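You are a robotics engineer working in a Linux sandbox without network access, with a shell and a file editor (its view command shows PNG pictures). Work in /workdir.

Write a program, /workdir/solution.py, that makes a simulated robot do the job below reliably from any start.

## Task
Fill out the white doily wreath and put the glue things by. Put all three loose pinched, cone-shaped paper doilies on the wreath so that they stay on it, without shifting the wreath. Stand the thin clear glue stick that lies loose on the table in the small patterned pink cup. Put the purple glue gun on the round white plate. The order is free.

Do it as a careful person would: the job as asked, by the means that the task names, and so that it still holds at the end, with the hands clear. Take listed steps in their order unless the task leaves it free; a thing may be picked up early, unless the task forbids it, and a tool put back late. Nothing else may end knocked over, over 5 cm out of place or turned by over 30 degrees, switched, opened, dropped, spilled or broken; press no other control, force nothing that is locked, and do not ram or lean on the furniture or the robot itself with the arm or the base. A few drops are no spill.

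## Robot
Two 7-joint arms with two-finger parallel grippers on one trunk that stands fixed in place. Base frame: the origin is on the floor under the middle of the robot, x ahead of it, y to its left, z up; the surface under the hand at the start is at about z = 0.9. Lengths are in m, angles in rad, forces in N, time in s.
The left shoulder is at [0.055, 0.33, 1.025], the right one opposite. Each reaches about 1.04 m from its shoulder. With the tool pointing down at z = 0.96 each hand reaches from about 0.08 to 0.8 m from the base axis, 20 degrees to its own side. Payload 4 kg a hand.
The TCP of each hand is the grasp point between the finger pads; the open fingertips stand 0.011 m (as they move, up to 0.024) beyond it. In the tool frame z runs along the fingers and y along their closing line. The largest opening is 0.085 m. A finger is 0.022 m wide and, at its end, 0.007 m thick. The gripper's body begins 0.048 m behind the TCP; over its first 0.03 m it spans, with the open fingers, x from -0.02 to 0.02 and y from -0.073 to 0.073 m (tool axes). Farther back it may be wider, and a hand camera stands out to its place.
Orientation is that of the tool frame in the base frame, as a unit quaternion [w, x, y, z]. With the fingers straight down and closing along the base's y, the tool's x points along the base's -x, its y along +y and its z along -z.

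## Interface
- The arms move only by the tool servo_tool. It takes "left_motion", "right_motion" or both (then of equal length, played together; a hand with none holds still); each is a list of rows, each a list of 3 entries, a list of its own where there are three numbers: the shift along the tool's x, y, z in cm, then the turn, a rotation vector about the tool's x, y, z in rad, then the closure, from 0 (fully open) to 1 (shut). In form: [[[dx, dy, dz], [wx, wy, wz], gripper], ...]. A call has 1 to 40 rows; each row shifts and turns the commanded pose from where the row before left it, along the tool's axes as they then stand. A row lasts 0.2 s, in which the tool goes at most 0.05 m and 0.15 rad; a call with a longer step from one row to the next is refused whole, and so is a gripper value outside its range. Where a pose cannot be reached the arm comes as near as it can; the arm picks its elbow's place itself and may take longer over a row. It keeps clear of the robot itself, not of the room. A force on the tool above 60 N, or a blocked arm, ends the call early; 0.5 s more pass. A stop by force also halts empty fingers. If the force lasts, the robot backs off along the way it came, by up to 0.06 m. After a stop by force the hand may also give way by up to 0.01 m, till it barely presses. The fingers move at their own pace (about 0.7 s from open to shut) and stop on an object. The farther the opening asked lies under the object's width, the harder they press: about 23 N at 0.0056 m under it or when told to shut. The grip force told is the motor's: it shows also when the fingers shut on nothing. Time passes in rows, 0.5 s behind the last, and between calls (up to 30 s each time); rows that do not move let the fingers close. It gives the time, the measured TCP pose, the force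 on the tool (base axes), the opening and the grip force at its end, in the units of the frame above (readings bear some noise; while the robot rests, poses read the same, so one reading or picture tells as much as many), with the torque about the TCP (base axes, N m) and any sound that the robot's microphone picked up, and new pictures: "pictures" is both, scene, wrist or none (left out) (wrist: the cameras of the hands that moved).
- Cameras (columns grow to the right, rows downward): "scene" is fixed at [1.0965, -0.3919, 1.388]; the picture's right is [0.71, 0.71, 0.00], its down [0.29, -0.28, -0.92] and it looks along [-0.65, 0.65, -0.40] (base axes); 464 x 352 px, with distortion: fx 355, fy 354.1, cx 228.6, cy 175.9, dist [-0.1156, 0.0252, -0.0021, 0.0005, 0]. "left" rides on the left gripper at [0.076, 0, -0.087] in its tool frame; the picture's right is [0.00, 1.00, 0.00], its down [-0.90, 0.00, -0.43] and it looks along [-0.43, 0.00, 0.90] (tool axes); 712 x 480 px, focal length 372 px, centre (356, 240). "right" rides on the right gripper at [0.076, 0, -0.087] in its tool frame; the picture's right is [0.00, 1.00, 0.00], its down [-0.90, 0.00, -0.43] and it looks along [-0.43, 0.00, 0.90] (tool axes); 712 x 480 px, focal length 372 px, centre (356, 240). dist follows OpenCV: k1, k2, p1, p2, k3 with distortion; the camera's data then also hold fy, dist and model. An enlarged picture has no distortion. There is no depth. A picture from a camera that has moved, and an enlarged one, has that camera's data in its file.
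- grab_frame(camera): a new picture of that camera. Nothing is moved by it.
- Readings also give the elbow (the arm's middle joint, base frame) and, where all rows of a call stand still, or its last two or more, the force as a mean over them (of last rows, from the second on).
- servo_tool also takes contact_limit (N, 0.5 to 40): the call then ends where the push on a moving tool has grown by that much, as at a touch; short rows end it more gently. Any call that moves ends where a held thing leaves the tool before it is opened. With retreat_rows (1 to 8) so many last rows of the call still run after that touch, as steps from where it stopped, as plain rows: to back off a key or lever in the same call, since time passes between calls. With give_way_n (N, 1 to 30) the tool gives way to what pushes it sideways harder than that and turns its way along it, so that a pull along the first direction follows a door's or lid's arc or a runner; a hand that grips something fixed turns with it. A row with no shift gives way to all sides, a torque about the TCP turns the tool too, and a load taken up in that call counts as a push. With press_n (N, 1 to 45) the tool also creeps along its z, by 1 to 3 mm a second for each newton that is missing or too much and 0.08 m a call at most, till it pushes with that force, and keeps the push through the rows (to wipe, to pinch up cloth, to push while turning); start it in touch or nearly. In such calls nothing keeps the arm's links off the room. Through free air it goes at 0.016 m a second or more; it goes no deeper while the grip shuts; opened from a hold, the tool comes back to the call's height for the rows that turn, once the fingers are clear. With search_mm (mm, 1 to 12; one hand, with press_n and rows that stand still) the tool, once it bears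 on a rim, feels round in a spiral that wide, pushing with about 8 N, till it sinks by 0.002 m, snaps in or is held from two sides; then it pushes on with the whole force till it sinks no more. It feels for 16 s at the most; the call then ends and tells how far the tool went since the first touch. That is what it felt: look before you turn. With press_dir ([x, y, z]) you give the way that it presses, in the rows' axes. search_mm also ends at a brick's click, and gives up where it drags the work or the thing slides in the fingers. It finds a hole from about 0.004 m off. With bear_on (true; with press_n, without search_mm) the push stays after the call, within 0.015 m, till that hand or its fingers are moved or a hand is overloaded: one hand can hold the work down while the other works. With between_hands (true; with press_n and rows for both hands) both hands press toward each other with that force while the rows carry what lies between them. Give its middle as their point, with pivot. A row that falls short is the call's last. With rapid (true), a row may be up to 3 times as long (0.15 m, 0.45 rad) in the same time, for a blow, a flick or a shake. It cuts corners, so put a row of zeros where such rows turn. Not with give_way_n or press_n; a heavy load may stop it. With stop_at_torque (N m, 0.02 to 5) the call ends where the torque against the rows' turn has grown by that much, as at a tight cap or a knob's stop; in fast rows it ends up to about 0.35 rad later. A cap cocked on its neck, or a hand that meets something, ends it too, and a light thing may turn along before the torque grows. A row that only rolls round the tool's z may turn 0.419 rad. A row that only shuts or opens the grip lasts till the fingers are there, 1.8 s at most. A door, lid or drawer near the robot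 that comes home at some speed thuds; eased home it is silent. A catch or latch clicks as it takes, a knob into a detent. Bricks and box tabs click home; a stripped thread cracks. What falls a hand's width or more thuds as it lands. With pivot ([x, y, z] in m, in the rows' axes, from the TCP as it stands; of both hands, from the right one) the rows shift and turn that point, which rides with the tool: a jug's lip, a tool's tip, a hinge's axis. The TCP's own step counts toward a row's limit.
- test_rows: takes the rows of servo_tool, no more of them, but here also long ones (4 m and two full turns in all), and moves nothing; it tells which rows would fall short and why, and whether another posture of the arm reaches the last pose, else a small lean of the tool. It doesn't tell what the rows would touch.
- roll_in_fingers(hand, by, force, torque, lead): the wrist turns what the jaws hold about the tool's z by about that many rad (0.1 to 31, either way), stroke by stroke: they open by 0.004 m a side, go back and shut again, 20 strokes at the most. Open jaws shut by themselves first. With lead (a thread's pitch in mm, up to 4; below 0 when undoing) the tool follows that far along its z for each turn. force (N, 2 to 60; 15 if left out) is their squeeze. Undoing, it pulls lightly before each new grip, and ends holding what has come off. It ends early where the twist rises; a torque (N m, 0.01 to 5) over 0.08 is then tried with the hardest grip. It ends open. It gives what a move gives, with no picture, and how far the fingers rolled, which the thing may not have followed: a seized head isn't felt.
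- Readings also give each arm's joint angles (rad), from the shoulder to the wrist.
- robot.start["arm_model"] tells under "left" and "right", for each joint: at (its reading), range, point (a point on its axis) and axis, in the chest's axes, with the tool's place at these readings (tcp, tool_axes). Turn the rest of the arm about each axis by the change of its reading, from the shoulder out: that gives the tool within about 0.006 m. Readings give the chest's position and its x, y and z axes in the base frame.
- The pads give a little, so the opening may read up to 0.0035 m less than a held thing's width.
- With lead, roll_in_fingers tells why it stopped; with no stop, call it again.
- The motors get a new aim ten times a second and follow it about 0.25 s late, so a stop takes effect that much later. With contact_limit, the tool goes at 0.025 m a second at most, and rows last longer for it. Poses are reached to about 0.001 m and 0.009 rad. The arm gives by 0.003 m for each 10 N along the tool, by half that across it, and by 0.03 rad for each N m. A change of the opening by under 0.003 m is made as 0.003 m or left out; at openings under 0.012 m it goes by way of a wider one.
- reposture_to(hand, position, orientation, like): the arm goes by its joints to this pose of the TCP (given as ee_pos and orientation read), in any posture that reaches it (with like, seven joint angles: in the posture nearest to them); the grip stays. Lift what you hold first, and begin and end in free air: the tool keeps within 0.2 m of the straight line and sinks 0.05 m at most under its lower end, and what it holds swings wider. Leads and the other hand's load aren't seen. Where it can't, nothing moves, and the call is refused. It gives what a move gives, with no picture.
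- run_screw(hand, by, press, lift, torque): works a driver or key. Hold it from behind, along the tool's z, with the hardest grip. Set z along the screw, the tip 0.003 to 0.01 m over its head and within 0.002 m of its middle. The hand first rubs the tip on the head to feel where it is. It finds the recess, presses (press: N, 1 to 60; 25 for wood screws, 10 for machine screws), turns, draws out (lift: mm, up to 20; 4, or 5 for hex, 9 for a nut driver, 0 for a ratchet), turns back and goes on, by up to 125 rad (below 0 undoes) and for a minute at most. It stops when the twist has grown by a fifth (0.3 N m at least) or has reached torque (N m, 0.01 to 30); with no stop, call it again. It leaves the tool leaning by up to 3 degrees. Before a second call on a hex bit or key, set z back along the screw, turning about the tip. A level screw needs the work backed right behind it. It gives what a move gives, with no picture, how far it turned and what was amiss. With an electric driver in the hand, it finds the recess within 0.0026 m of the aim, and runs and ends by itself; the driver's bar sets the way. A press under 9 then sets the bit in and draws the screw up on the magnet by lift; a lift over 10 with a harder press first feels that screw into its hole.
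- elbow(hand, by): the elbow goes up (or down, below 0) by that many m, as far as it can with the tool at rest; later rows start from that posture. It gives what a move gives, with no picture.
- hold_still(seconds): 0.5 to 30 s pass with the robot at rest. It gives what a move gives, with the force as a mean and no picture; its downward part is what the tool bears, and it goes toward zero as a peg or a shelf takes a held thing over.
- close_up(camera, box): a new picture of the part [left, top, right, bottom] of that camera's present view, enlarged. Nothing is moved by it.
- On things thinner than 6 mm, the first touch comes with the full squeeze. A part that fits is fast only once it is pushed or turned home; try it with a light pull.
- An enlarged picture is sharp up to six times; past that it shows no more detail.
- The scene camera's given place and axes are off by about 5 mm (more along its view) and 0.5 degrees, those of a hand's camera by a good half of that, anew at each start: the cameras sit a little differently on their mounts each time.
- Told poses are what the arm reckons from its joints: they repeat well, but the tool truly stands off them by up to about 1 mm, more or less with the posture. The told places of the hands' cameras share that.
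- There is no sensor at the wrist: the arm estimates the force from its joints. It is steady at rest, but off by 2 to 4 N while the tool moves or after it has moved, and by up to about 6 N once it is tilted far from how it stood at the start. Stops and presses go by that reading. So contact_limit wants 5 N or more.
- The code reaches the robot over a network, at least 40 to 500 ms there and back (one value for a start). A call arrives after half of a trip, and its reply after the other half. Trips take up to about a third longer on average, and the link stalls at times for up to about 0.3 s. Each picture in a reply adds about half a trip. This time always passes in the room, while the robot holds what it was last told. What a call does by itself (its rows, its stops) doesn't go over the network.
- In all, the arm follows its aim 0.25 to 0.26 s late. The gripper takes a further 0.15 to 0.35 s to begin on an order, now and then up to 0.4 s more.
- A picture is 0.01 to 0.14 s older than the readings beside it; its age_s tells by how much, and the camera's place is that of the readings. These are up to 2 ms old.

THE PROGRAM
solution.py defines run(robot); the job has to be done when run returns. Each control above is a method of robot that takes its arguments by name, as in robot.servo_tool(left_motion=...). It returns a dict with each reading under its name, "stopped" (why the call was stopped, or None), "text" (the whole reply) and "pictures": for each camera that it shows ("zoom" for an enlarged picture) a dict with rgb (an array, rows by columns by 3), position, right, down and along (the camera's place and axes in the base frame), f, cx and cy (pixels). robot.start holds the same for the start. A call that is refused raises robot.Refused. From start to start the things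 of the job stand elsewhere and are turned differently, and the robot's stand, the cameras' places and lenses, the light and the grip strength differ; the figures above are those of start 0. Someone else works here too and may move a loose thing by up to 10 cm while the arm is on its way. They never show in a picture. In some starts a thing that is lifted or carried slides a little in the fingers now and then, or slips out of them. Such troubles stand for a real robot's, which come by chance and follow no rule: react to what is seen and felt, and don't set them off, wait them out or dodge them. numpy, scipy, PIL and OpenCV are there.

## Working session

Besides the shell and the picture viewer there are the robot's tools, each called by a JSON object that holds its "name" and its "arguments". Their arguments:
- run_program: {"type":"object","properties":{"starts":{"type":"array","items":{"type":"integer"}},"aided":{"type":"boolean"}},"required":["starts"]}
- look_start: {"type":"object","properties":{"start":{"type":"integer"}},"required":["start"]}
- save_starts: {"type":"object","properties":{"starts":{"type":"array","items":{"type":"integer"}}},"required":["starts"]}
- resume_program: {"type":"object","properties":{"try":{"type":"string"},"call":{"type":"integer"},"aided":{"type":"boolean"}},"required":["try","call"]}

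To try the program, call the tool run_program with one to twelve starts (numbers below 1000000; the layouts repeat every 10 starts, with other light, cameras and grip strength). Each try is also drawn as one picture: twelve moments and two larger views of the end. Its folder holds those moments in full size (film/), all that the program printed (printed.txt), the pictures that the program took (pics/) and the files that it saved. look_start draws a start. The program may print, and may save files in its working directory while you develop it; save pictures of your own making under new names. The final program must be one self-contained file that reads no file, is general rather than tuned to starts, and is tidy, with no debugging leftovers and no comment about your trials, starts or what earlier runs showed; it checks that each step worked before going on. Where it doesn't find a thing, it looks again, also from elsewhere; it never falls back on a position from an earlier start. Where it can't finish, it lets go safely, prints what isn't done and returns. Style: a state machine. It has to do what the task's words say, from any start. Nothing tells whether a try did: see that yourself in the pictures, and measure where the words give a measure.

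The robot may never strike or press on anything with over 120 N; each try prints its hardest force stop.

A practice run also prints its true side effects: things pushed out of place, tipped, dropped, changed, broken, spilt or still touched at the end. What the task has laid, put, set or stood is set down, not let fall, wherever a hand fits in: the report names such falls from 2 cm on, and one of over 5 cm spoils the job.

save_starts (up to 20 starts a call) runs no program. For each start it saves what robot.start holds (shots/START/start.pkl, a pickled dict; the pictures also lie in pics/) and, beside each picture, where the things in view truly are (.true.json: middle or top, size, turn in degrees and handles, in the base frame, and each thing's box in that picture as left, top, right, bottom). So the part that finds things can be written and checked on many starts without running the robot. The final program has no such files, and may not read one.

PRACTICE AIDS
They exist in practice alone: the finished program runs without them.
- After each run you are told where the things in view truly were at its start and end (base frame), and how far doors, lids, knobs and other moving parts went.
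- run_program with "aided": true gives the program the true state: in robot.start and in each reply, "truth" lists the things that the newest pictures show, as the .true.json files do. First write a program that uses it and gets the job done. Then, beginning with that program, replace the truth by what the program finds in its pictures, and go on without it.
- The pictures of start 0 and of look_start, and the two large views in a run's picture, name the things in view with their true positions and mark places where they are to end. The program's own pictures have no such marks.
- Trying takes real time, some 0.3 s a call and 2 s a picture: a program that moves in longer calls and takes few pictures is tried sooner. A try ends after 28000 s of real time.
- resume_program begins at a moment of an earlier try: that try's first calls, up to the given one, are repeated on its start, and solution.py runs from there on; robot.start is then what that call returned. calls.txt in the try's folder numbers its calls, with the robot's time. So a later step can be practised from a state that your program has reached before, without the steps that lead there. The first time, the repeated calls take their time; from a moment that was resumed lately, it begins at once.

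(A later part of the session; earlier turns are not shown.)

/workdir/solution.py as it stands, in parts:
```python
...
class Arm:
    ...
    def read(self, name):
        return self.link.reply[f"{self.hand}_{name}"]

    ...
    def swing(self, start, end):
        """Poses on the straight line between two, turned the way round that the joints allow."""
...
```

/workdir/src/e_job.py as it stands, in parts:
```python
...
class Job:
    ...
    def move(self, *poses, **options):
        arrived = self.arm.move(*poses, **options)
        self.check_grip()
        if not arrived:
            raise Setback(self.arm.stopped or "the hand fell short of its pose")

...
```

```bash
cd /workdir; cat src/e_job.py; cat dev/hooks.py dev/build.py; cat dev/lab.py
```

```text
# ---------------------------------------------------------------- the job

class Job:
    """The state machine.  Each state is a method that returns the next one.

    Every chore runs look -> pick -> put -> look, and only a look can declare it done.
    """
    CHORES = {"stick": "the glue stick is not in the cup",
              "doilies": "not all doilies are on the wreath",
              "gun": "the glue gun is not on the plate"}
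    ROUNDS = {"stick": 10, "doilies": 14, "gun": 6, "inspection": 4}
    STATIONS = [(0.27, 0.17), (0.65, 0.17), (0.35, -0.1), (0.62, -0.1), (0.3, 0.4), (0.8, 0.1)]
    VIEWS = {"wreath": (0.58, 3), "plate": (0.4, 3), "cup": (0.32, 3), "stick": (0.3, 3),
             "gun": (0.3, 3), "doily": (0.29, 6)}

    def __init__(self, robot):
        link = SimpleNamespace(robot=robot, reply=robot.start)
        self.robot, self.arm, self.helper = robot, Arm(link, "left"), Arm(link, "right")
        self.world = World()
        self.done, self.rounds = set(), Counter()
        self.plan = self.held = None
        self.wreath_before, self.laid = None, []

    def run(self):
        state = self.survey
        while state:
            if DEBUG: self.log(state.__name__)
            try:
                state = state()
            except (Setback, self.robot.Refused) as trouble:
                print(f"{state.__name__}: {trouble}")
                state = self.finish if state == self.recover else self.recover

    def log(self, text):
        print(f"[{self.arm.link.reply['t']:.0f}] {text}", np.round(self.arm.position, 3), self.arm.width)

    # -- moving

    def park_helper(self):
        pose = np.array([0.36, -0.42, TABLE + 0.32]), leaning_frame(np.radians(30), np.radians(25))
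        if not (self.helper.is_at(*pose) or self.helper.reposture(*pose)):
            self.helper.move((at_height(self.helper.position, TABLE + 0.4), self.helper.frame))
            self.helper.move(*self.helper.swing((self.helper.position, self.helper.frame), pose))

    def move(self, *poses, **options):
        arrived = self.arm.move(*poses, **options)
        self.check_grip()
        if not arrived:
            raise Setback(self.arm.stopped or "the hand fell short of its pose")

    def touch_down(self, p, R):
        """Move gently, and stop where the hand or its load meets something."""
        self.arm.move((p, R), step=0.003, contact_limit=5)
        self.check_grip()

    def travel(self, p, R, hang=0.045, radius=0.11, **options):
        """Go over the things on the way; hang is the room needed under the TCP."""
        start, frame = self.arm.position, self.arm.frame
        relief = self.world.relief(without=self.held.points if self.held else None)
        level = relief.top_along(start, p, radius) + hang
        up, over = at_height(start, max(start[2], level)), at_height(p, max(p[2], level))
        poses = [(up, frame)] * (up[2] > start[2]) + self.arm.swing((up, frame), (over, R))
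        self.move(*poses + [(p, R)] * (over[2] > p[2]), **options)

    def check_grip(self):
        if self.held and self.arm.width < 0.4 * self.held.width:
            self.held = None
            raise Setback("it slipped out of the fingers")

    def take(self, points, least, most):
        """Shut the fingers on a thing whose width lies between least and most."""
        self.arm.grip(0)
        if not least <= self.arm.width <= most:
            raise Setback(f"the fingers shut to {self.arm.width:.4f} m")
        self.held = SimpleNamespace(width=self.arm.width, points=points, home=(self.arm.position, self.arm.frame),
                                    opening=self.plan.opening)

    def let_go(self, opening, back=0.07):
        """Open the fingers and draw them straight back."""
        self.held = None
        self.arm.grip(opening)
        self.move((self.arm.position - back * self.arm.frame[:, 2], self.arm.frame), step=0.015)

    # -- looking

    def scan(self, target, distance, count=3):
        """Take pictures from a small circle over target; tell what they show."""
        p, R = self.arm.viewpoint(at_height(target, TABLE), distance)
        p[2] = max(p[2], self.world.relief().top_along(p, p, 0.13) + 0.04)
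        self.arm.set_opening(MAX_OPENING)
        pictures = []
        for aside in circle(0.04 if count > 3 else 0.023, count):
            if pictures:
                self.move((p + aside, R), picture=True)
            else:
                self.travel(p + aside, R, picture=True)
            pictures.append(self.arm.picture())
        self.last_scan = Scan(pictures)
        return self.world.absorb(self.last_scan)

    def look_at(self, name, choice=0):
        """A close look at a thing; where it is not at its last place, search for it."""
        stations, sightings = list(self.STATIONS), self.world.sightings
        for _ in range(14):
            if sightings[name]:
                places = sorted((thing.centre for thing in sightings[name]),
                                key=lambda place: apart(place, self.arm.model.shoulder))
                aim = places[choice % len(places)]
                self.world.forget(name, aim)
                for thing in self.scan(aim, *self.VIEWS[name])[name]:
                    if apart(thing.centre, aim) < 0.025:
                        return thing
            elif stations:
                stations.sort(key=lambda station: apart(station, self.arm.position))
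                self.scan(stations.pop(0), 0.48)
        raise Setback(f"the {name} is nowhere to be seen")

    def confirm(self, mask, points, tolerance):
        """Make sure that the thing about to be taken has not been moved."""
        picture = self.arm.picture()
        if not picture.still_shows(mask(picture), points, tolerance):
            raise Setback("it is no longer where it was seen")

    # -- states: the frame

    def survey(self):
        self.park_helper()
        self.arm.reposture(*self.arm.viewpoint(at_height(self.STATIONS[1], TABLE), 0.48))
        self.scan(self.STATIONS[1], 0.48)
        self.scan(self.STATIONS[0], 0.48)
        return self.choose

    def choose(self):
        for chore, state in (("stick", self.look_at_stick), ("doilies", self.look_at_doilies),
                             ("gun", self.look_at_gun), ("inspection", self.inspect)):
            if chore not in self.done and self.rounds[chore] < self.ROUNDS[chore]:
                self.rounds[chore] += 1
                return state
        return self.finish

    def inspect(self):
        """Look over the whole table once more, and take up again what has not held."""
        near, far = (self.scan(station, 0.48) for station in self.STATIONS[:2])
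        undone = set()
        if near["stick"] or far["stick"]:
            undone.add("stick")
        if near["doily"] or far["doily"]:
            undone.add("doilies")
            self.laid = self.laid[:DOILIES - 1]
        if self.world.place("gun") is None or self.world.place("plate") is None or apart(
                self.world.place("gun"), self.world.place("plate")) > 0.06:
            undone.add("gun")
        self.done = self.done - undone if undone else self.done | {"inspection"}
        return self.choose

    def recover(self):
        """Put back what is held, open the fingers, and bring the hand up into free air."""
        arm = self.arm
        if self.held:
            (p, R), opening = self.held.home, self.held.opening
            try:
                if apart(arm.position, p) > 0.01:
                    self.move((arm.position + 0.03 * UP, arm.frame), step=0.015)
                    self.travel(p + 0.02 * UP, R, hang=p[2] - TABLE + 0.03, step=0.025)
                self.touch_down(p, R)
            except Setback:
                if self.held:
                    arm.move((at_height(arm.position, p[2]), arm.frame), step=0.003, contact_limit=5)
            self.held = None
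            arm.grip(opening)
        elif arm.closure > 0.9:
            arm.grip(0.03)
        if arm.position[2] < TABLE + 0.2:
            back = arm.position - 0.04 * arm.frame[:, 2]
            arm.move((back, arm.frame), (at_height(back, max(back[2], TABLE + 0.2)), arm.frame), step=0.02)
        self.park_helper()
        home = arm.viewpoint(at_height(self.STATIONS[0], TABLE), 0.48)
        arm.move(*arm.swing((arm.position, arm.frame), home))
        arm.reposture(*home)
        return self.choose

    def finish(self):
        if self.arm.position[2] < TABLE + 0.25:
            self.arm.grip(0.06)
            self.arm.move((at_height(self.arm.position, TABLE + 0.25), self.arm.frame), step=0.02)
        undone = [text for chore, text in self.CHORES.items() if chore not in self.done]
        print("Not done: " + "; ".join(undone) + "." if undone else "All done.")

    # -- states: the glue stick

    def look_at_stick(self):
        cup = self.look_at("cup").centre
        points = self.last_scan.points
        if DEBUG: print('   in cup', ((apart(points, cup) < 0.035) & (np.abs(points[:, 2] - TABLE - 0.1) < 0.016)).sum())
        if ((apart(points, cup) < 0.035) & (np.abs(points[:, 2] - TABLE - 0.1) < 0.016)).sum() > 25:
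            self.done.add("stick")
            return self.choose
        stick = self.look_at("stick")
        relief = self.world.relief()
        points = line(*(stick.centre + STICK_RADIUS * UP + np.outer([-0.045, 0.045], stick.along)), 0.003)
        grasp = slanted_grasp(self.arm.model, relief, stick.centre, stick.along)
        if grasp:
            self.plan = SimpleNamespace(grasp=grasp[1:], opening=STICK_OPENING, points=points, cup=cup)
            return self.lift_stick
        grasp, opening, shifted, turned = plan_turning(self.arm.model, relief, stick, self.last_scan.references[0])
        self.plan = SimpleNamespace(grasp=grasp, opening=opening, points=points, shifted=shifted, turned=turned)
        return self.turn_stick

    def take_stick(self):
        """Feel for the table with the fingers round the stick, and shut them just clear of it."""
        p, R = self.plan.grasp
        pale = lambda picture: picture.valid & (picture.paleness > 0.35)
        self.arm.set_opening(self.plan.opening)
        self.travel(p + 0.04 * UP, R, picture=True)
        self.confirm(pale, self.plan.points, 0.008)
        self.arm.move((p + 0.012 * UP, R), step=0.005, contact_limit=8)
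        if not self.arm.stopped:
            self.touch_down(p - 0.012 * UP, R)
        if abs(self.arm.position[2] - p[2]) > 0.008:
            raise Setback("the fingers did not meet the table by the stick")
        self.move((self.arm.position + 0.001 * UP, R), picture=True)
        self.confirm(pale, self.plan.points, 0.008)
        self.take(self.plan.points, 0.004, 0.011)

    def turn_stick(self):
        self.take_stick()
        z = self.arm.position[2]
        way = [(self.arm.position, self.arm.frame), self.plan.shifted, self.plan.turned]
        self.move(*[(at_height(p, z + 0.003), R) for p, R in way], step=0.012, turn=0.1)
        self.move((at_height(way[-1][0], z + 0.001), way[-1][1]))
        self.held = None
        self.arm.grip(0.016)
        self.let_go(STICK_OPENING, back=0.04)
        (p0, R0), (p1, R1) = self.plan.grasp, self.plan.turned
        self.world.sightings["stick"][0].centre = p1 + R1 @ R0.T @ (self.world.place("stick") - p0)
        return self.choose

    def lift_stick(self):
        self.take_stick()
        grip = PAD_CORNER + STICK_RADIUS * self.arm.frame.T @ UP
        along = np.array([np.sin(SLANT), 0, np.cos(SLANT)])
        p, R, side = plan_standing(self.arm.model, self.world.relief(), self.plan.cup, grip, along,
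                                   np.radians(np.arange(0, 360, 10)))
        self.plan.grip, self.plan.standing, self.plan.side = grip, (p, R), side
        self.move((self.arm.position + 0.03 * UP, self.arm.frame), step=0.01)
        self.travel(p + OVER_CUP + 0.01 * UP, R, hang=STICK_LENGTH + 0.025, step=0.025, turn=0.1)
        return self.stand_stick

    def stand_stick(self):
        """See from the side how the stick sits in the fingers, line it up with the cup, and lower it."""
        plan, arm, helper = self.plan, self.arm, self.helper
        view = side_view(helper.model, plan.cup + 0.12 * UP, plan.side)
        helper.move(*helper.swing((helper.position, helper.frame), view), picture=True)
        for _ in range(4):
            picture = helper.picture()
            self.check_grip()
            cup, seen = find_cup(picture, plan.cup), find_held_stick(picture, arm.position, arm.frame, plan.grip)
            if seen is None or cup is None or apart(cup.centre, plan.cup) > 0.015:
                raise Setback("the stick or the cup is not where it should be")
            grip, along = (plan.grip + seen[0]) / 2, seen[1]
            tip = arm.position + arm.frame @ (grip + (STICK_LENGTH - STICK_BUTT) * along)
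            if apart(tip, plan.cup) < 0.006 and apart(arm.position + arm.frame @ grip, plan.cup) < 0.018:
                break
            p, R, _ = plan_standing(arm.model, self.world.relief(), plan.cup, grip, along,
                                    plan.side + np.radians([0, 10, -10, 20, -20]))
            self.move((p + OVER_CUP + 0.01 * UP, R), step=0.01, turn=0.06)
        else:
            raise Setback("the stick does not line up with the cup")
        p, R = arm.position + plan.cup + CUP_FLOOR * UP - tip, arm.frame
        self.move((p + OVER_CUP, R))
        arm.move((p + 0.012 * UP, R), step=0.005, contact_limit=5)
        if not arm.stopped:
            self.touch_down(p - 0.002 * UP, R)
        self.check_grip()
        if arm.position[2] > p[2] + 0.03:
            raise Setback("the stick did not go into the cup")
        self.let_go(0.022)
        self.move((arm.position + 0.07 * UP, R))
        self.park_helper()
        return self.choose

    # -- states: the doilies

    def look_at_doilies(self):
        wreath = self.look_at("wreath").centre
        points = thin_out(self.last_scan.points, 0.003, 2) - wreath * [1, 1, 0]
        points = points[apart(points, [0, 0]) < WREATH_RADIUS]
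        self.count_new_doily(points)
        if len(self.laid) >= DOILIES:
            self.done.add("doilies")
            return self.choose
        doily = self.look_at("doily", choice=self.rounds["no pinch"])
        relief = self.world.relief(without=doily.points)
        spots = wreath_spots(relief, wreath, [wreath + place for place in self.laid], doily.centre)
        self.rounds["no pinch"] += 1
        grasp, opening, laying, spot = plan_doily(self.arm.model, relief, doily, spots)
        self.rounds["no pinch"] -= 1
        if DEBUG: print('   plan', doily.centre, grasp[0], grasp[1][:, 1], grasp[1][:, 2], opening, 'score %.1f' % doily.score, 'spot', spot, np.degrees(bearing(spot - wreath)))
        self.plan = SimpleNamespace(grasp=grasp, opening=opening, laying=laying, doily=doily, wreath=wreath)
        return self.pick_doily

    def count_new_doily(self, points):
        """Compare the wreath with how it was at the last look; a large new lump on it is a doily."""
        place = np.array([0.5, 0.0, 0.0])
        if self.wreath_before is not None:
            before = Relief(self.wreath_before + place, margin=0.009).under(points + place)
            new = points[points[:, 2] > np.maximum(before + 0.008, TABLE + 0.05)]
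            if len(new):
                crowd = cKDTree(new[:, :2]).query_ball_point(new[:, :2], 0.04, return_length=True)
                if DEBUG: print('   new on wreath', len(new), crowd.max(), new[crowd.argmax()])
                if crowd.max() > 60:
                    self.laid.append(new[apart(new, new[crowd.argmax()]) < 0.06].mean(0) * [1, 1, 0])
        ring = filled_ring(np.zeros(3), RING_RADIUS - 0.012, RING_RADIUS + 0.012, RING_HEIGHT)
        self.wreath_before = np.vstack([points, ring])

    def pick_doily(self):
        (p, R), doily = self.plan.grasp, self.plan.doily
        self.arm.set_opening(self.plan.opening)
        self.travel(p - STANDOFF * R[:, 2], R, picture=True)
        self.confirm(lambda picture: picture.thing, doily.points, 0.006)
        self.move((p, R), step=0.012, picture=True)
        self.confirm(lambda picture: picture.thing, doily.points, 0.006)
        self.take(doily.points, 0.0006, 0.03)
        self.move((p + 0.02 * UP, R), step=0.01)
        self.world.forget("doily", doily.centre)
        return self.lay_doily

    def lay_doily(self):
        p, R = self.plan.laying
        hang = self.plan.grasp[0][2] - TABLE + 0.028
        self.travel(p + 0.028 * UP, R, hang=hang, radius=0.075, step=0.022, turn=0.1, picture=True)
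        ring = find_ring(self.arm.picture(), self.plan.wreath)
        if ring is not None and apart(ring, self.plan.wreath) > 0.025:
            raise Setback("the wreath is no longer where it was seen")
        self.touch_down(p, R)
        self.let_go(max(0.034, self.plan.opening - 0.01))
        return self.choose

    # -- states: the glue gun

    def look_at_gun(self):
        plate = self.look_at("plate").centre
        gun = self.look_at("gun")
        if np.percentile(apart(gun.outline, plate), 98) < PLATE_RADIUS - 0.008:
            self.done.add("gun")
            return self.choose
        near = gun.centre + filled_ring(np.zeros(3), 0, 0.004, 0)
        relief = self.world.relief(without=np.vstack([gun.outline, gun.points, near]))
        grasp, opening, setting = plan_gun(self.arm.model, relief, gun, plate)
        self.plan = SimpleNamespace(grasp=grasp, opening=opening, setting=setting, gun=gun, plate=plate)
        return self.pick_gun

    def pick_gun(self):
        (p, R), gun = self.plan.grasp, self.plan.gun
        self.arm.set_opening(self.plan.opening)
        self.travel(p + 0.065 * UP, R, picture=True)
        self.confirm(lambda picture: picture.purple, gun.points, 0.008)
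        self.arm.move((p, R), step=0.005, contact_limit=6, picture=True)
        if self.arm.position[2] > p[2] + 0.012:
            raise Setback("a finger met something above the gun")
        self.confirm(lambda picture: picture.purple, gun.points, 0.008)
        self.take(np.vstack([gun.outline, gun.points]), 0.012, 0.06)
        return self.set_gun_down

    def set_gun_down(self):
        p, R = self.plan.setting
        hang = self.plan.grasp[0][2] - TABLE + 0.018
        self.travel(p + 0.032 * UP, R, hang=hang, radius=0.075, step=0.02, turn=0.08, picture=True)
        plate = find_plate(self.arm.picture(), self.plan.plate)
        if plate and apart(plate.centre, self.plan.plate) > 0.012:
            p = p + plate.centre - self.plan.plate
            self.world.sightings["plate"] = [plate]
            self.move((p + 0.032 * UP, R), step=0.015)
        self.touch_down(p - 0.014 * UP, R)
        self.let_go(self.plan.opening)
        self.world.sightings["gun"][0].centre = self.world.place("plate")
        return self.choose


def run(robot):
    Job(robot).run()


# development wrapper: prints go to log.txt, replies are recorded for offline replay
import builtins, pickle, traceback, time as _time
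_lines = []
def print(*a, **k):
    _lines.append(' '.join(str(x) for x in a))
class _Rec:
    def __init__(self, robot):
        self._r, self.start, self.Refused, self.calls, self.truth = robot, robot.start, robot.Refused, [], {}
        self.calls.append(('start', {}, self._slim(robot.start)))
    def _slim(self, r):
        out = {k: v for k, v in r.items() if k != 'pictures'}
        out['pictures'] = {c: {k: v for k, v in d.items() if k != 'rgb'} for c, d in (r.get('pictures') or {}).items()}
        return out
    def __getattr__(self, name):
        def call(**k):
            try:
                r = getattr(self._r, name)(**k)
            except self.Refused as e:
                self.calls.append((name, k, str(e))); print('   REFUSED', name, str(e)[:200]); raise
            self.calls.append((name, k, self._slim(r)))
            if r.get('stopped'): print('   call', len(self.calls) - 1, 'stopped:', r['stopped'][:110])
            return r
        return call
_log = Job.log
def _log2(self, text): _log(self, f"#{len(self.robot.calls) - 1} {text}")
Job.log = _log2
def run(robot):
    rec = _Rec(robot)
    try:
        Job(rec).run()
    except Exception:
        print(traceback.format_exc())
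    finally:
        open('log.txt', 'w').write('\n'.join(_lines) + '\n')
        pickle.dump(rec.calls, open('calls.pkl', 'wb'))
        for l in _lines:
            if not l.startswith(('[', ' ', 'stick ', 'cup ', 'plate ', 'gun ', 'heap', 'ring', 'lump', 'held')): builtins.print(l[:1500])
        builtins.print('t', rec.calls[-1][2]['t'] if isinstance(rec.calls[-1][2], dict) else '', 'cpu', round(_time.process_time()))
import glob,sys,re
s=''.join(open(f).read() for f in sorted(glob.glob('/workdir/src/*.py')))
if 'final' in sys.argv:
    s=re.sub(r'^ *if DEBUG:.*\n','',s,flags=re.M).replace('DEBUG = False\n','')
    s=re.sub(r'    def log\(self, text\):\n.*\n\n','',s)
    assert 'DEBUG' not in s
else:
    s=s.replace('DEBUG = False','DEBUG = True\nnp.set_printoptions(precision=3, suppress=True, linewidth=200)')
    s+=open('/workdir/dev/hooks.py').read()
compile(s,'solution.py','exec')
open('/workdir/solution.py','w').write(s); print(len(s.splitlines()),'lines')
"""offline helpers: exec the sources into one namespace"""
import glob, json, sys, time, os
import numpy as np, cv2
np.set_printoptions(precision=4, suppress=True, linewidth=170)
sys.path.insert(0,'/workdir/dev')
for _f in sorted(glob.glob('/workdir/src/*.py')):
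    exec(compile(open(_f).read(), _f, 'exec'))
from vis import cmap, plot3
def raw(path):
    d=json.load(open(path+'.json')); d['rgb']=cv2.imread(path+'.png')[:,:,::-1].copy(); return d
def pose_of(d):
    right,down,along=(np.array(d[k]) for k in ('right','down','along'))
    x=-0.903*down-0.43*along; z=-0.43*down+0.903*along
    u,_,v=np.linalg.svd(np.column_stack([x,right,z])); R=u@v
    return np.array(d['position'])-R@CAMERA,R
def pic(path,opening=0.085,**k):
    d=raw(path); p,R=pose_of(d); return Picture(d,p,R,opening,**k)
def pics(run,nums,opening=0.085,cam='left'):
    return [pic(f'/workdir/runs/{run}/pics/{n:03d}_{cam}',opening) for n in nums]
def bgr(p): return p.rgb[:,:,::-1].copy()
def grey(a): return cv2.cvtColor(np.clip(np.asarray(a,np.float32)*255,0,255).astype(np.uint8),cv2.COLOR_GRAY2BGR)
def sheet(ims,cols,scale=1.0,out='/workdir/tmp/m.png'):
    ims=[cv2.resize(i,None,fx=scale,fy=scale,interpolation=cv2.INTER_AREA if scale<1 else cv2.INTER_NEAREST) if scale!=1 else i for i in ims]
    h=max(i.shape[0] for i in ims); w=max(i.shape[1] for i in ims); rows=(len(ims)+cols-1)//cols
    M=np.zeros((rows*h,cols*w,3),np.uint8)
    for k,i in enumerate(ims): M[k//cols*h:k//cols*h+i.shape[0],k%cols*w:k%cols*w+i.shape[1]]=i
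    cv2.imwrite(out,M)
def classes(p):
    im=np.zeros(p.rgb.shape,np.uint8); im[p.wood]=(40,110,160); im[p.pale]=(220,220,220); im[p.pink]=(120,120,255); im[p.purple]=(200,0,160); return im
```

View /workdir/start0/pics/000_scene.png

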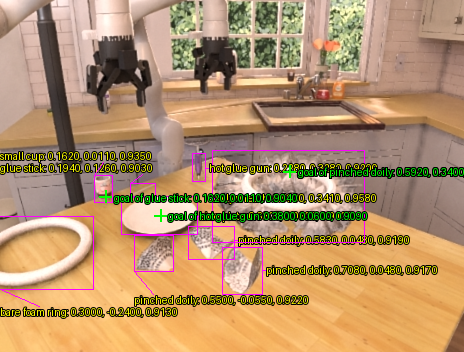

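```bash
cd /workdir; python3 dev/build.py
```

```text
1391 lines
```

{"name": "run_program", "arguments": {"starts": [0,2,5], "aided": true}}

```text
start 0: the program ran to its end; ended at 14 s after 2 calls; force stops 0; side effects: none; picture: runs/007_start0/film.png
truly, at the start (base frame, m): pinched doily middle [0.583, 0.048, 0.919], its own corners [[0.555, 0.024, 0.962], [0.558, 0.092, 0.921], [0.569, 0.102, 0.906], [0.548, 0.022, 0.954]], 33% lying open; doily wreath middle [0.593, 0.341, 0.958], turned 0.0 degrees; pinched doily middle [0.55, -0.055, 0.922], its own corners [[0.516, -0.006, 0.932], [0.534, -0.1, 0.942], [0.534, -0.108, 0.929], [0.52, -0.009, 0.942]], 24% lying open; pinched doily middle [0.708, 0.048, 0.917], its own corners [[0.737, 0.021, 0.951], [0.667, 0.015, 0.906], [0.656, 0.026, 0.913], [0.749, 0.02, 0.942]], 32% lying open; glue stick middle [0.194, 0.126, 0.903], turned 100.0 degrees; candle cup top [0.162, 0.011, 0.904], turned 5.0 degrees; hot glue gun middle [0.228, 0.328, 0.92], turned -40.0 degrees; side plate middle [0.38, 0.06, 0.91], turned 0.0 degrees; glue stick in the gun middle [0.225, 0.33, 0.969], slid to 0.0 (shut 0.0, open 0.036); small cup middle [0.162, 0.011, 0.935], turned 5.0 degrees; bare foam ring middle [0.3, -0.24, 0.913], turned 0.0 degrees
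truly, at the end (base frame, m): pinched doily middle [0.583, 0.048, 0.919], its own corners [[0.555, 0.024, 0.962], [0.558, 0.092, 0.921], [0.569, 0.102, 0.906], [0.548, 0.022, 0.954]], 33% lying open; doily wreath middle [0.593, 0.341, 0.958], turned 0.0 degrees; pinched doily middle [0.55, -0.055, 0.922], its own corners [[0.516, -0.006, 0.932], [0.534, -0.1, 0.942], [0.534, -0.108, 0.929], [0.52, -0.009, 0.942]], 24% lying open; pinched doily middle [0.708, 0.048, 0.917], its own corners [[0.737, 0.021, 0.951], [0.667, 0.015, 0.906], [0.656, 0.026, 0.913], [0.749, 0.02, 0.942]], 32% lying open; glue stick middle [0.194, 0.126, 0.903], turned 100.0 degrees; candle cup top [0.162, 0.011, 0.904], turned 5.0 degrees; hot glue gun middle [0.228, 0.328, 0.92], turned -40.0 degrees; side plate middle [0.38, 0.06, 0.91], turned 0.0 degrees; spare ribbon middle [0.355, -0.43, 0.9], its own corners [[0.534, -0.454, 0.9], [0.535, -0.416, 0.9], [0.176, -0.406, 0.9], [0.175, -0.444, 0.9]], 100% lying open; glue drip tile middle [0.335, -0.53, 0.903], turned 0.0 degrees; wooden craft stick middle [0.49, -0.5, 0.901], turned -2.0 degrees; wooden craft stick middle [0.49, -0.527, 0.901], turned 0.0 degrees; bare foam ring middle [0.3, -0.24, 0.913], turned 0.0 degrees; coral ribbon spool middle [0.205, -0.535, 0.913], turned 30.0 degrees; wooden craft stick middle [0.49, -0.554, 0.901], turned 2.0 degrees; jar of pearl beads middle [0.41, -0.65, 0.935], turned 0.0 degrees
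truly, parts that move: glue stick in the gun slides from 0 (shut) to 36 (open) mm: 0 at the start, 0 to 0 on the way, 0 at the end
Traceback (most recent call last):
  File "solution.py", line 1383, in run
    Job(rec).run()
    ~~~~~~~~~~~~^^
  File "solution.py", line 999, in run
    state = state()
  File "solution.py", line 1099, in survey
    self.scan(self.STATIONS[1], 0.48)
    ~~~~~~~~~^^^^^^^^^^^^^^^^^^^^^^^^
  File "solution.py", line 1066, in scan
    self.travel(p + aside, R, picture=True)
    ~~~~~~~~~~~^^^^^^^^^^^^^^^^^^^^^^^^^^^^
  File "solution.py", line 1032, in travel
    poses = [(up, frame)] * (up[2] > start[2]) + self.arm.swing((up, frame), (over, R))
            ~~~~~~~~~~~~~~^~~~~~~~~~~~~~~~~~~~
TypeError: can't multiply sequence by non-int of type 'numpy.bool'

t 13.3 cpu 0

start 2: the program ran to its end; ended at 13 s after 2 calls; force stops 0; side effects: none; picture: runs/007_start2/film.png
truly, at the start (base frame, m): pinched doily middle [0.683, 0.098, 0.919], its own corners [[0.655, 0.074, 0.962], [0.658, 0.142, 0.921], [0.669, 0.152, 0.906], [0.648, 0.072, 0.954]], 33% lying open; doily wreath middle [0.693, 0.391, 0.958], turned 0.0 degrees; pinched doily middle [0.65, -0.005, 0.922], its own corners [[0.616, 0.044, 0.932], [0.634, -0.05, 0.942], [0.634, -0.058, 0.929], [0.62, 0.041, 0.942]], 24% lying open; pinched doily middle [0.808, 0.098, 0.917], its own corners [[0.837, 0.071, 0.951], [0.767, 0.065, 0.906], [0.756, 0.076, 0.913], [0.849, 0.07, 0.942]], 32% lying open; glue stick middle [0.294, 0.176, 0.903], turned 100.0 degrees; candle cup top [0.263, -0.004, 0.904], turned -66.0 degrees; hot glue gun middle [0.328, 0.378, 0.92], turned -40.0 degrees; side plate middle [0.48, 0.11, 0.91], turned 0.0 degrees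; glue stick in the gun middle [0.325, 0.38, 0.969], slid to 0.0 (shut 0.0, open 0.036); small cup middle [0.263, -0.004, 0.935], turned -66.0 degrees; bare foam ring middle [0.4, -0.19, 0.913], turned 0.0 degrees
truly, at the end (base frame, m): pinched doily middle [0.683, 0.098, 0.919], its own corners [[0.655, 0.074, 0.962], [0.658, 0.142, 0.921], [0.669, 0.152, 0.906], [0.648, 0.072, 0.954]], 33% lying open; doily wreath middle [0.693, 0.391, 0.958], turned 0.0 degrees; pinched doily middle [0.65, -0.005, 0.922], its own corners [[0.616, 0.044, 0.932], [0.634, -0.05, 0.942], [0.634, -0.058, 0.929], [0.62, 0.041, 0.942]], 24% lying open; pinched doily middle [0.808, 0.098, 0.917], its own corners [[0.837, 0.071, 0.951], [0.767, 0.065, 0.906], [0.756, 0.076, 0.913], [0.849, 0.07, 0.942]], 32% lying open; glue stick middle [0.294, 0.176, 0.903], turned 100.0 degrees; candle cup top [0.263, -0.004, 0.904], turned -66.0 degrees; hot glue gun middle [0.328, 0.378, 0.92], turned -40.0 degrees; side plate middle [0.48, 0.11, 0.91], turned 0.0 degrees; coral ribbon spool middle [0.305, -0.485, 0.913], turned 30.0 degrees; glue drip tile middle [0.435, -0.48, 0.903], turned 0.0 degrees; spare ribbon middle [0.455, -0.38, 0.9], its own corners [[0.634, -0.404, 0.9], [0.635, -0.366, 0.9], [0.276, -0.356, 0.9], [0.275, -0.394, 0.9]], 100% lying open; turquoise ribbon spool middle [0.305, -0.6, 0.921], turned 30.0 degrees; jar of pearl beads middle [0.51, -0.6, 0.935], turned 0.0 degrees; bare foam ring middle [0.4, -0.19, 0.913], turned 0.0 degrees; wooden craft stick middle [0.59, -0.45, 0.901], turned -2.0 degrees; wooden craft stick middle [0.59, -0.477, 0.901], turned 0.0 degrees
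truly, parts that move: glue stick in the gun slides from 0 (shut) to 36 (open) mm: 0 at the start, 0 to 0 on the way, 0 at the end
Traceback (most recent call last):
  File "solution.py", line 1383, in run
    Job(rec).run()
    ~~~~~~~~~~~~^^
  File "solution.py", line 999, in run
    state = state()
  File "solution.py", line 1099, in survey
    self.scan(self.STATIONS[1], 0.48)
    ~~~~~~~~~^^^^^^^^^^^^^^^^^^^^^^^^
  File "solution.py", line 1066, in scan
    self.travel(p + aside, R, picture=True)
    ~~~~~~~~~~~^^^^^^^^^^^^^^^^^^^^^^^^^^^^
  File "solution.py", line 1032, in travel
    poses = [(up, frame)] * (up[2] > start[2]) + self.arm.swing((up, frame), (over, R))
            ~~~~~~~~~~~~~~^~~~~~~~~~~~~~~~~~~~
TypeError: can't multiply sequence by non-int of type 'numpy.bool'

t 13.1 cpu 0

start 5: the program ran to its end; ended at 13 s after 2 calls; force stops 0; side effects: none; picture: runs/007_start5/film.png
truly, at the start (base frame, m): pinched doily middle [0.683, 0.148, 0.919], its own corners [[0.655, 0.124, 0.962], [0.658, 0.192, 0.921], [0.669, 0.202, 0.906], [0.648, 0.122, 0.954]], 33% lying open; doily wreath middle [0.693, 0.441, 0.958], turned 0.0 degrees; pinched doily middle [0.65, 0.045, 0.922], its own corners [[0.616, 0.094, 0.932], [0.634, 0.0, 0.942], [0.634, -0.008, 0.929], [0.62, 0.091, 0.942]], 24% lying open; pinched doily middle [0.808, 0.148, 0.917], its own corners [[0.837, 0.121, 0.951], [0.767, 0.115, 0.906], [0.756, 0.126, 0.913], [0.849, 0.12, 0.942]], 32% lying open; glue stick middle [0.294, 0.226, 0.903], turned 100.0 degrees; candle cup top [0.312, 0.089, 0.904], turned -159.0 degrees; hot glue gun middle [0.328, 0.428, 0.92], turned -40.0 degrees; side plate middle [0.48, 0.16, 0.91], turned 0.0 degrees; glue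 stick in the gun middle [0.325, 0.43, 0.969], slid to 0.0 (shut 0.0, open 0.036); small cup middle [0.312, 0.089, 0.935], turned -159.0 degrees; bare foam ring middle [0.4, -0.14, 0.913], turned 0.0 degrees
truly, at the end (base frame, m): pinched doily middle [0.683, 0.148, 0.919], its own corners [[0.655, 0.124, 0.962], [0.658, 0.192, 0.921], [0.669, 0.202, 0.906], [0.648, 0.122, 0.954]], 33% lying open; doily wreath middle [0.693, 0.441, 0.958], turned 0.0 degrees; pinched doily middle [0.65, 0.045, 0.922], its own corners [[0.616, 0.094, 0.932], [0.634, 0.0, 0.942], [0.634, -0.008, 0.929], [0.62, 0.091, 0.942]], 24% lying open; pinched doily middle [0.808, 0.148, 0.917], its own corners [[0.837, 0.121, 0.951], [0.767, 0.115, 0.906], [0.756, 0.126, 0.913], [0.849, 0.12, 0.942]], 32% lying open; glue stick middle [0.294, 0.226, 0.903], turned 100.0 degrees; candle cup top [0.312, 0.089, 0.904], turned -159.0 degrees; hot glue gun middle [0.328, 0.428, 0.92], turned -40.0 degrees; side plate middle [0.48, 0.16, 0.91], turned 0.0 degrees; coral ribbon spool middle [0.305, -0.435, 0.913], turned 30.0 degrees; glue drip tile middle [0.435, -0.43, 0.903], turned 0.0 degrees; turquoise ribbon spool middle [0.305, -0.55, 0.921], turned 30.0 degrees; spare ribbon middle [0.455, -0.33, 0.9], its own corners [[0.634, -0.354, 0.9], [0.635, -0.316, 0.9], [0.276, -0.306, 0.9], [0.275, -0.344, 0.9]], 100% lying open; jar of pearl beads middle [0.51, -0.55, 0.935], turned 0.0 degrees; wooden craft stick middle [0.59, -0.427, 0.901], turned 0.0 degrees; wooden craft stick middle [0.59, -0.4, 0.901], turned -2.0 degrees; wooden craft stick middle [0.59, -0.454, 0.901], turned 2.0 degrees
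truly, parts that move: glue stick in the gun slides from 0 (shut) to 36 (open) mm: 0 at the start, 0 to 0 on the way, 0 at the end
Traceback (most recent call last):
  File "solution.py", line 1383, in run
    Job(rec).run()
    ~~~~~~~~~~~~^^
  File "solution.py", line 999, in run
    state = state()
  File "solution.py", line 1099, in survey
    self.scan(self.STATIONS[1], 0.48)
    ~~~~~~~~~^^^^^^^^^^^^^^^^^^^^^^^^
  File "solution.py", line 1066, in scan
    self.travel(p + aside, R, picture=True)
    ~~~~~~~~~~~^^^^^^^^^^^^^^^^^^^^^^^^^^^^
  File "solution.py", line 1032, in travel
    poses = [(up, frame)] * (up[2] > start[2]) + self.arm.swing((up, frame), (over, R))
            ~~~~~~~~~~~~~~^~~~~~~~~~~~~~~~~~~~
TypeError: can't multiply sequence by non-int of type 'numpy.bool'

t 12.8 cpu 0
```

```bash
cd /workdir; python3 - <<'E'
import re
p='src/e_job.py'; s=open(p).read()
s=s.replace("""        poses = [(up, frame)] * (up[2] > start[2]) + self.arm.swing((up, frame), (over, R))
        self.move(*poses + [(p, R)] * (over[2] > p[2]), **options)
""","""        rise = [(up, frame)] if up[2] > start[2] else []
        descent = [(p, R)] if over[2] > p[2] else []
        self.move(*rise, *self.arm.swing((up, frame), (over, R)), *descent, **options)
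""")
s=s.replace("        self.plan = self.held = None\n","        self.plan = self.held = self.last_scan = None\n")
open(p,'w').write(s)
E
python3 dev/build.py; python3 -m pyflakes solution.py 2>&1 | head
```

```text
1392 lines
python3.13: No module named pyflakes
```

{"name": "run_program", "arguments": {"starts": [0], "aided": true}}

```text
start 0: the program ran to its end; ended at 928 s after 377 calls; force stops 1, the hardest at 60 N; side effects: none; picture: runs/008_start0/film.png
truly, at the start (base frame, m): pinched doily middle [0.583, 0.048, 0.919], its own corners [[0.555, 0.024, 0.962], [0.558, 0.092, 0.921], [0.569, 0.102, 0.906], [0.548, 0.022, 0.954]], 33% lying open; doily wreath middle [0.593, 0.341, 0.958], turned 0.0 degrees; pinched doily middle [0.55, -0.055, 0.922], its own corners [[0.516, -0.006, 0.932], [0.534, -0.1, 0.942], [0.534, -0.108, 0.929], [0.52, -0.009, 0.942]], 24% lying open; pinched doily middle [0.708, 0.048, 0.917], its own corners [[0.737, 0.021, 0.951], [0.667, 0.015, 0.906], [0.656, 0.026, 0.913], [0.749, 0.02, 0.942]], 32% lying open; glue stick middle [0.194, 0.126, 0.903], turned 100.0 degrees; candle cup top [0.162, 0.011, 0.904], turned 5.0 degrees; hot glue gun middle [0.228, 0.328, 0.92], turned -40.0 degrees; side plate middle [0.38, 0.06, 0.91], turned 0.0 degrees; glue stick in the gun middle [0.225, 0.33, 0.969], slid to 0.0 (shut 0.0, open 0.036); small cup middle [0.162, 0.011, 0.935], turned 5.0 degrees; bare foam ring middle [0.3, -0.24, 0.913], turned 0.0 degrees
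truly, at the end (base frame, m): pinched doily middle [0.562, 0.394, 0.976], its own corners [[0.575, 0.341, 0.961], [0.53, 0.383, 1.014], [0.526, 0.404, 1.02], [0.563, 0.342, 0.958]], 33% lying open; doily wreath middle [0.593, 0.341, 0.958], turned 0.0 degrees; pinched doily middle [0.557, 0.313, 0.954], its own corners [[0.564, 0.36, 0.992], [0.589, 0.272, 0.96], [0.577, 0.261, 0.961], [0.574, 0.359, 0.985]], 34% lying open; pinched doily middle [0.659, 0.459, 1.001], its own corners [[0.707, 0.476, 1.016], [0.657, 0.408, 1.018], [0.643, 0.411, 1.028], [0.712, 0.476, 1.004]], 35% lying open; glue stick middle [0.194, 0.126, 0.903], turned 100.0 degrees; candle cup top [0.162, 0.011, 0.904], turned 5.0 degrees; hot glue gun middle [0.373, 0.059, 0.927], turned -42.0 degrees; side plate middle [0.38, 0.06, 0.91], turned 0.0 degrees; small cup middle [0.162, 0.011, 0.935], turned 5.0 degrees; glue stick in the gun middle [0.371, 0.061, 0.975], slid to 0.0 (shut 0.0, open 0.036); spare ribbon middle [0.355, -0.43, 0.9], its own corners [[0.534, -0.454, 0.9], [0.535, -0.416, 0.9], [0.176, -0.406, 0.9], [0.175, -0.444, 0.9]], 100% lying open; glue gun trigger middle [0.368, 0.063, 0.931], slid to -0.0 (shut 0.0, open 0.008); glue drip tile middle [0.335, -0.53, 0.903], turned 0.0 degrees; wooden craft stick middle [0.49, -0.5, 0.901], turned -2.0 degrees; wooden craft stick middle [0.49, -0.527, 0.901], turned 0.0 degrees; bare foam ring middle [0.3, -0.24, 0.913], turned 0.0 degrees
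truly, parts that move: glue stick in the gun slides from 0 (shut) to 36 (open) mm: 0 at the start, 0 to 0 on the way, 0 at the end; glue gun trigger slides from 0 (shut) to 8 (open) mm: -0 at the start, -0 to -0 on the way, -0 at the end
look_at_doilies: no pinch on the doily is in reach
look_at_doilies: no pinch on the doily is in reach
look_at_doilies: the hand fell short of its pose
look_at_doilies: no pinch on the doily is in reach
look_at_doilies: no pinch on the doily is in reach
look_at_doilies: no pinch on the doily is in reach
look_at_doilies: stopped in row 6 (right hand): the arm was blocked (hand on the other arm); the commanded pose is now the measured one
look_at_doilies: the hand fell short of its pose
look_at_doilies: no pinch on the doily is in reach
look_at_doilies: the hand fell short of its pose
Not done: not all doilies are on the wreath.
t 928.1 cpu 146
```

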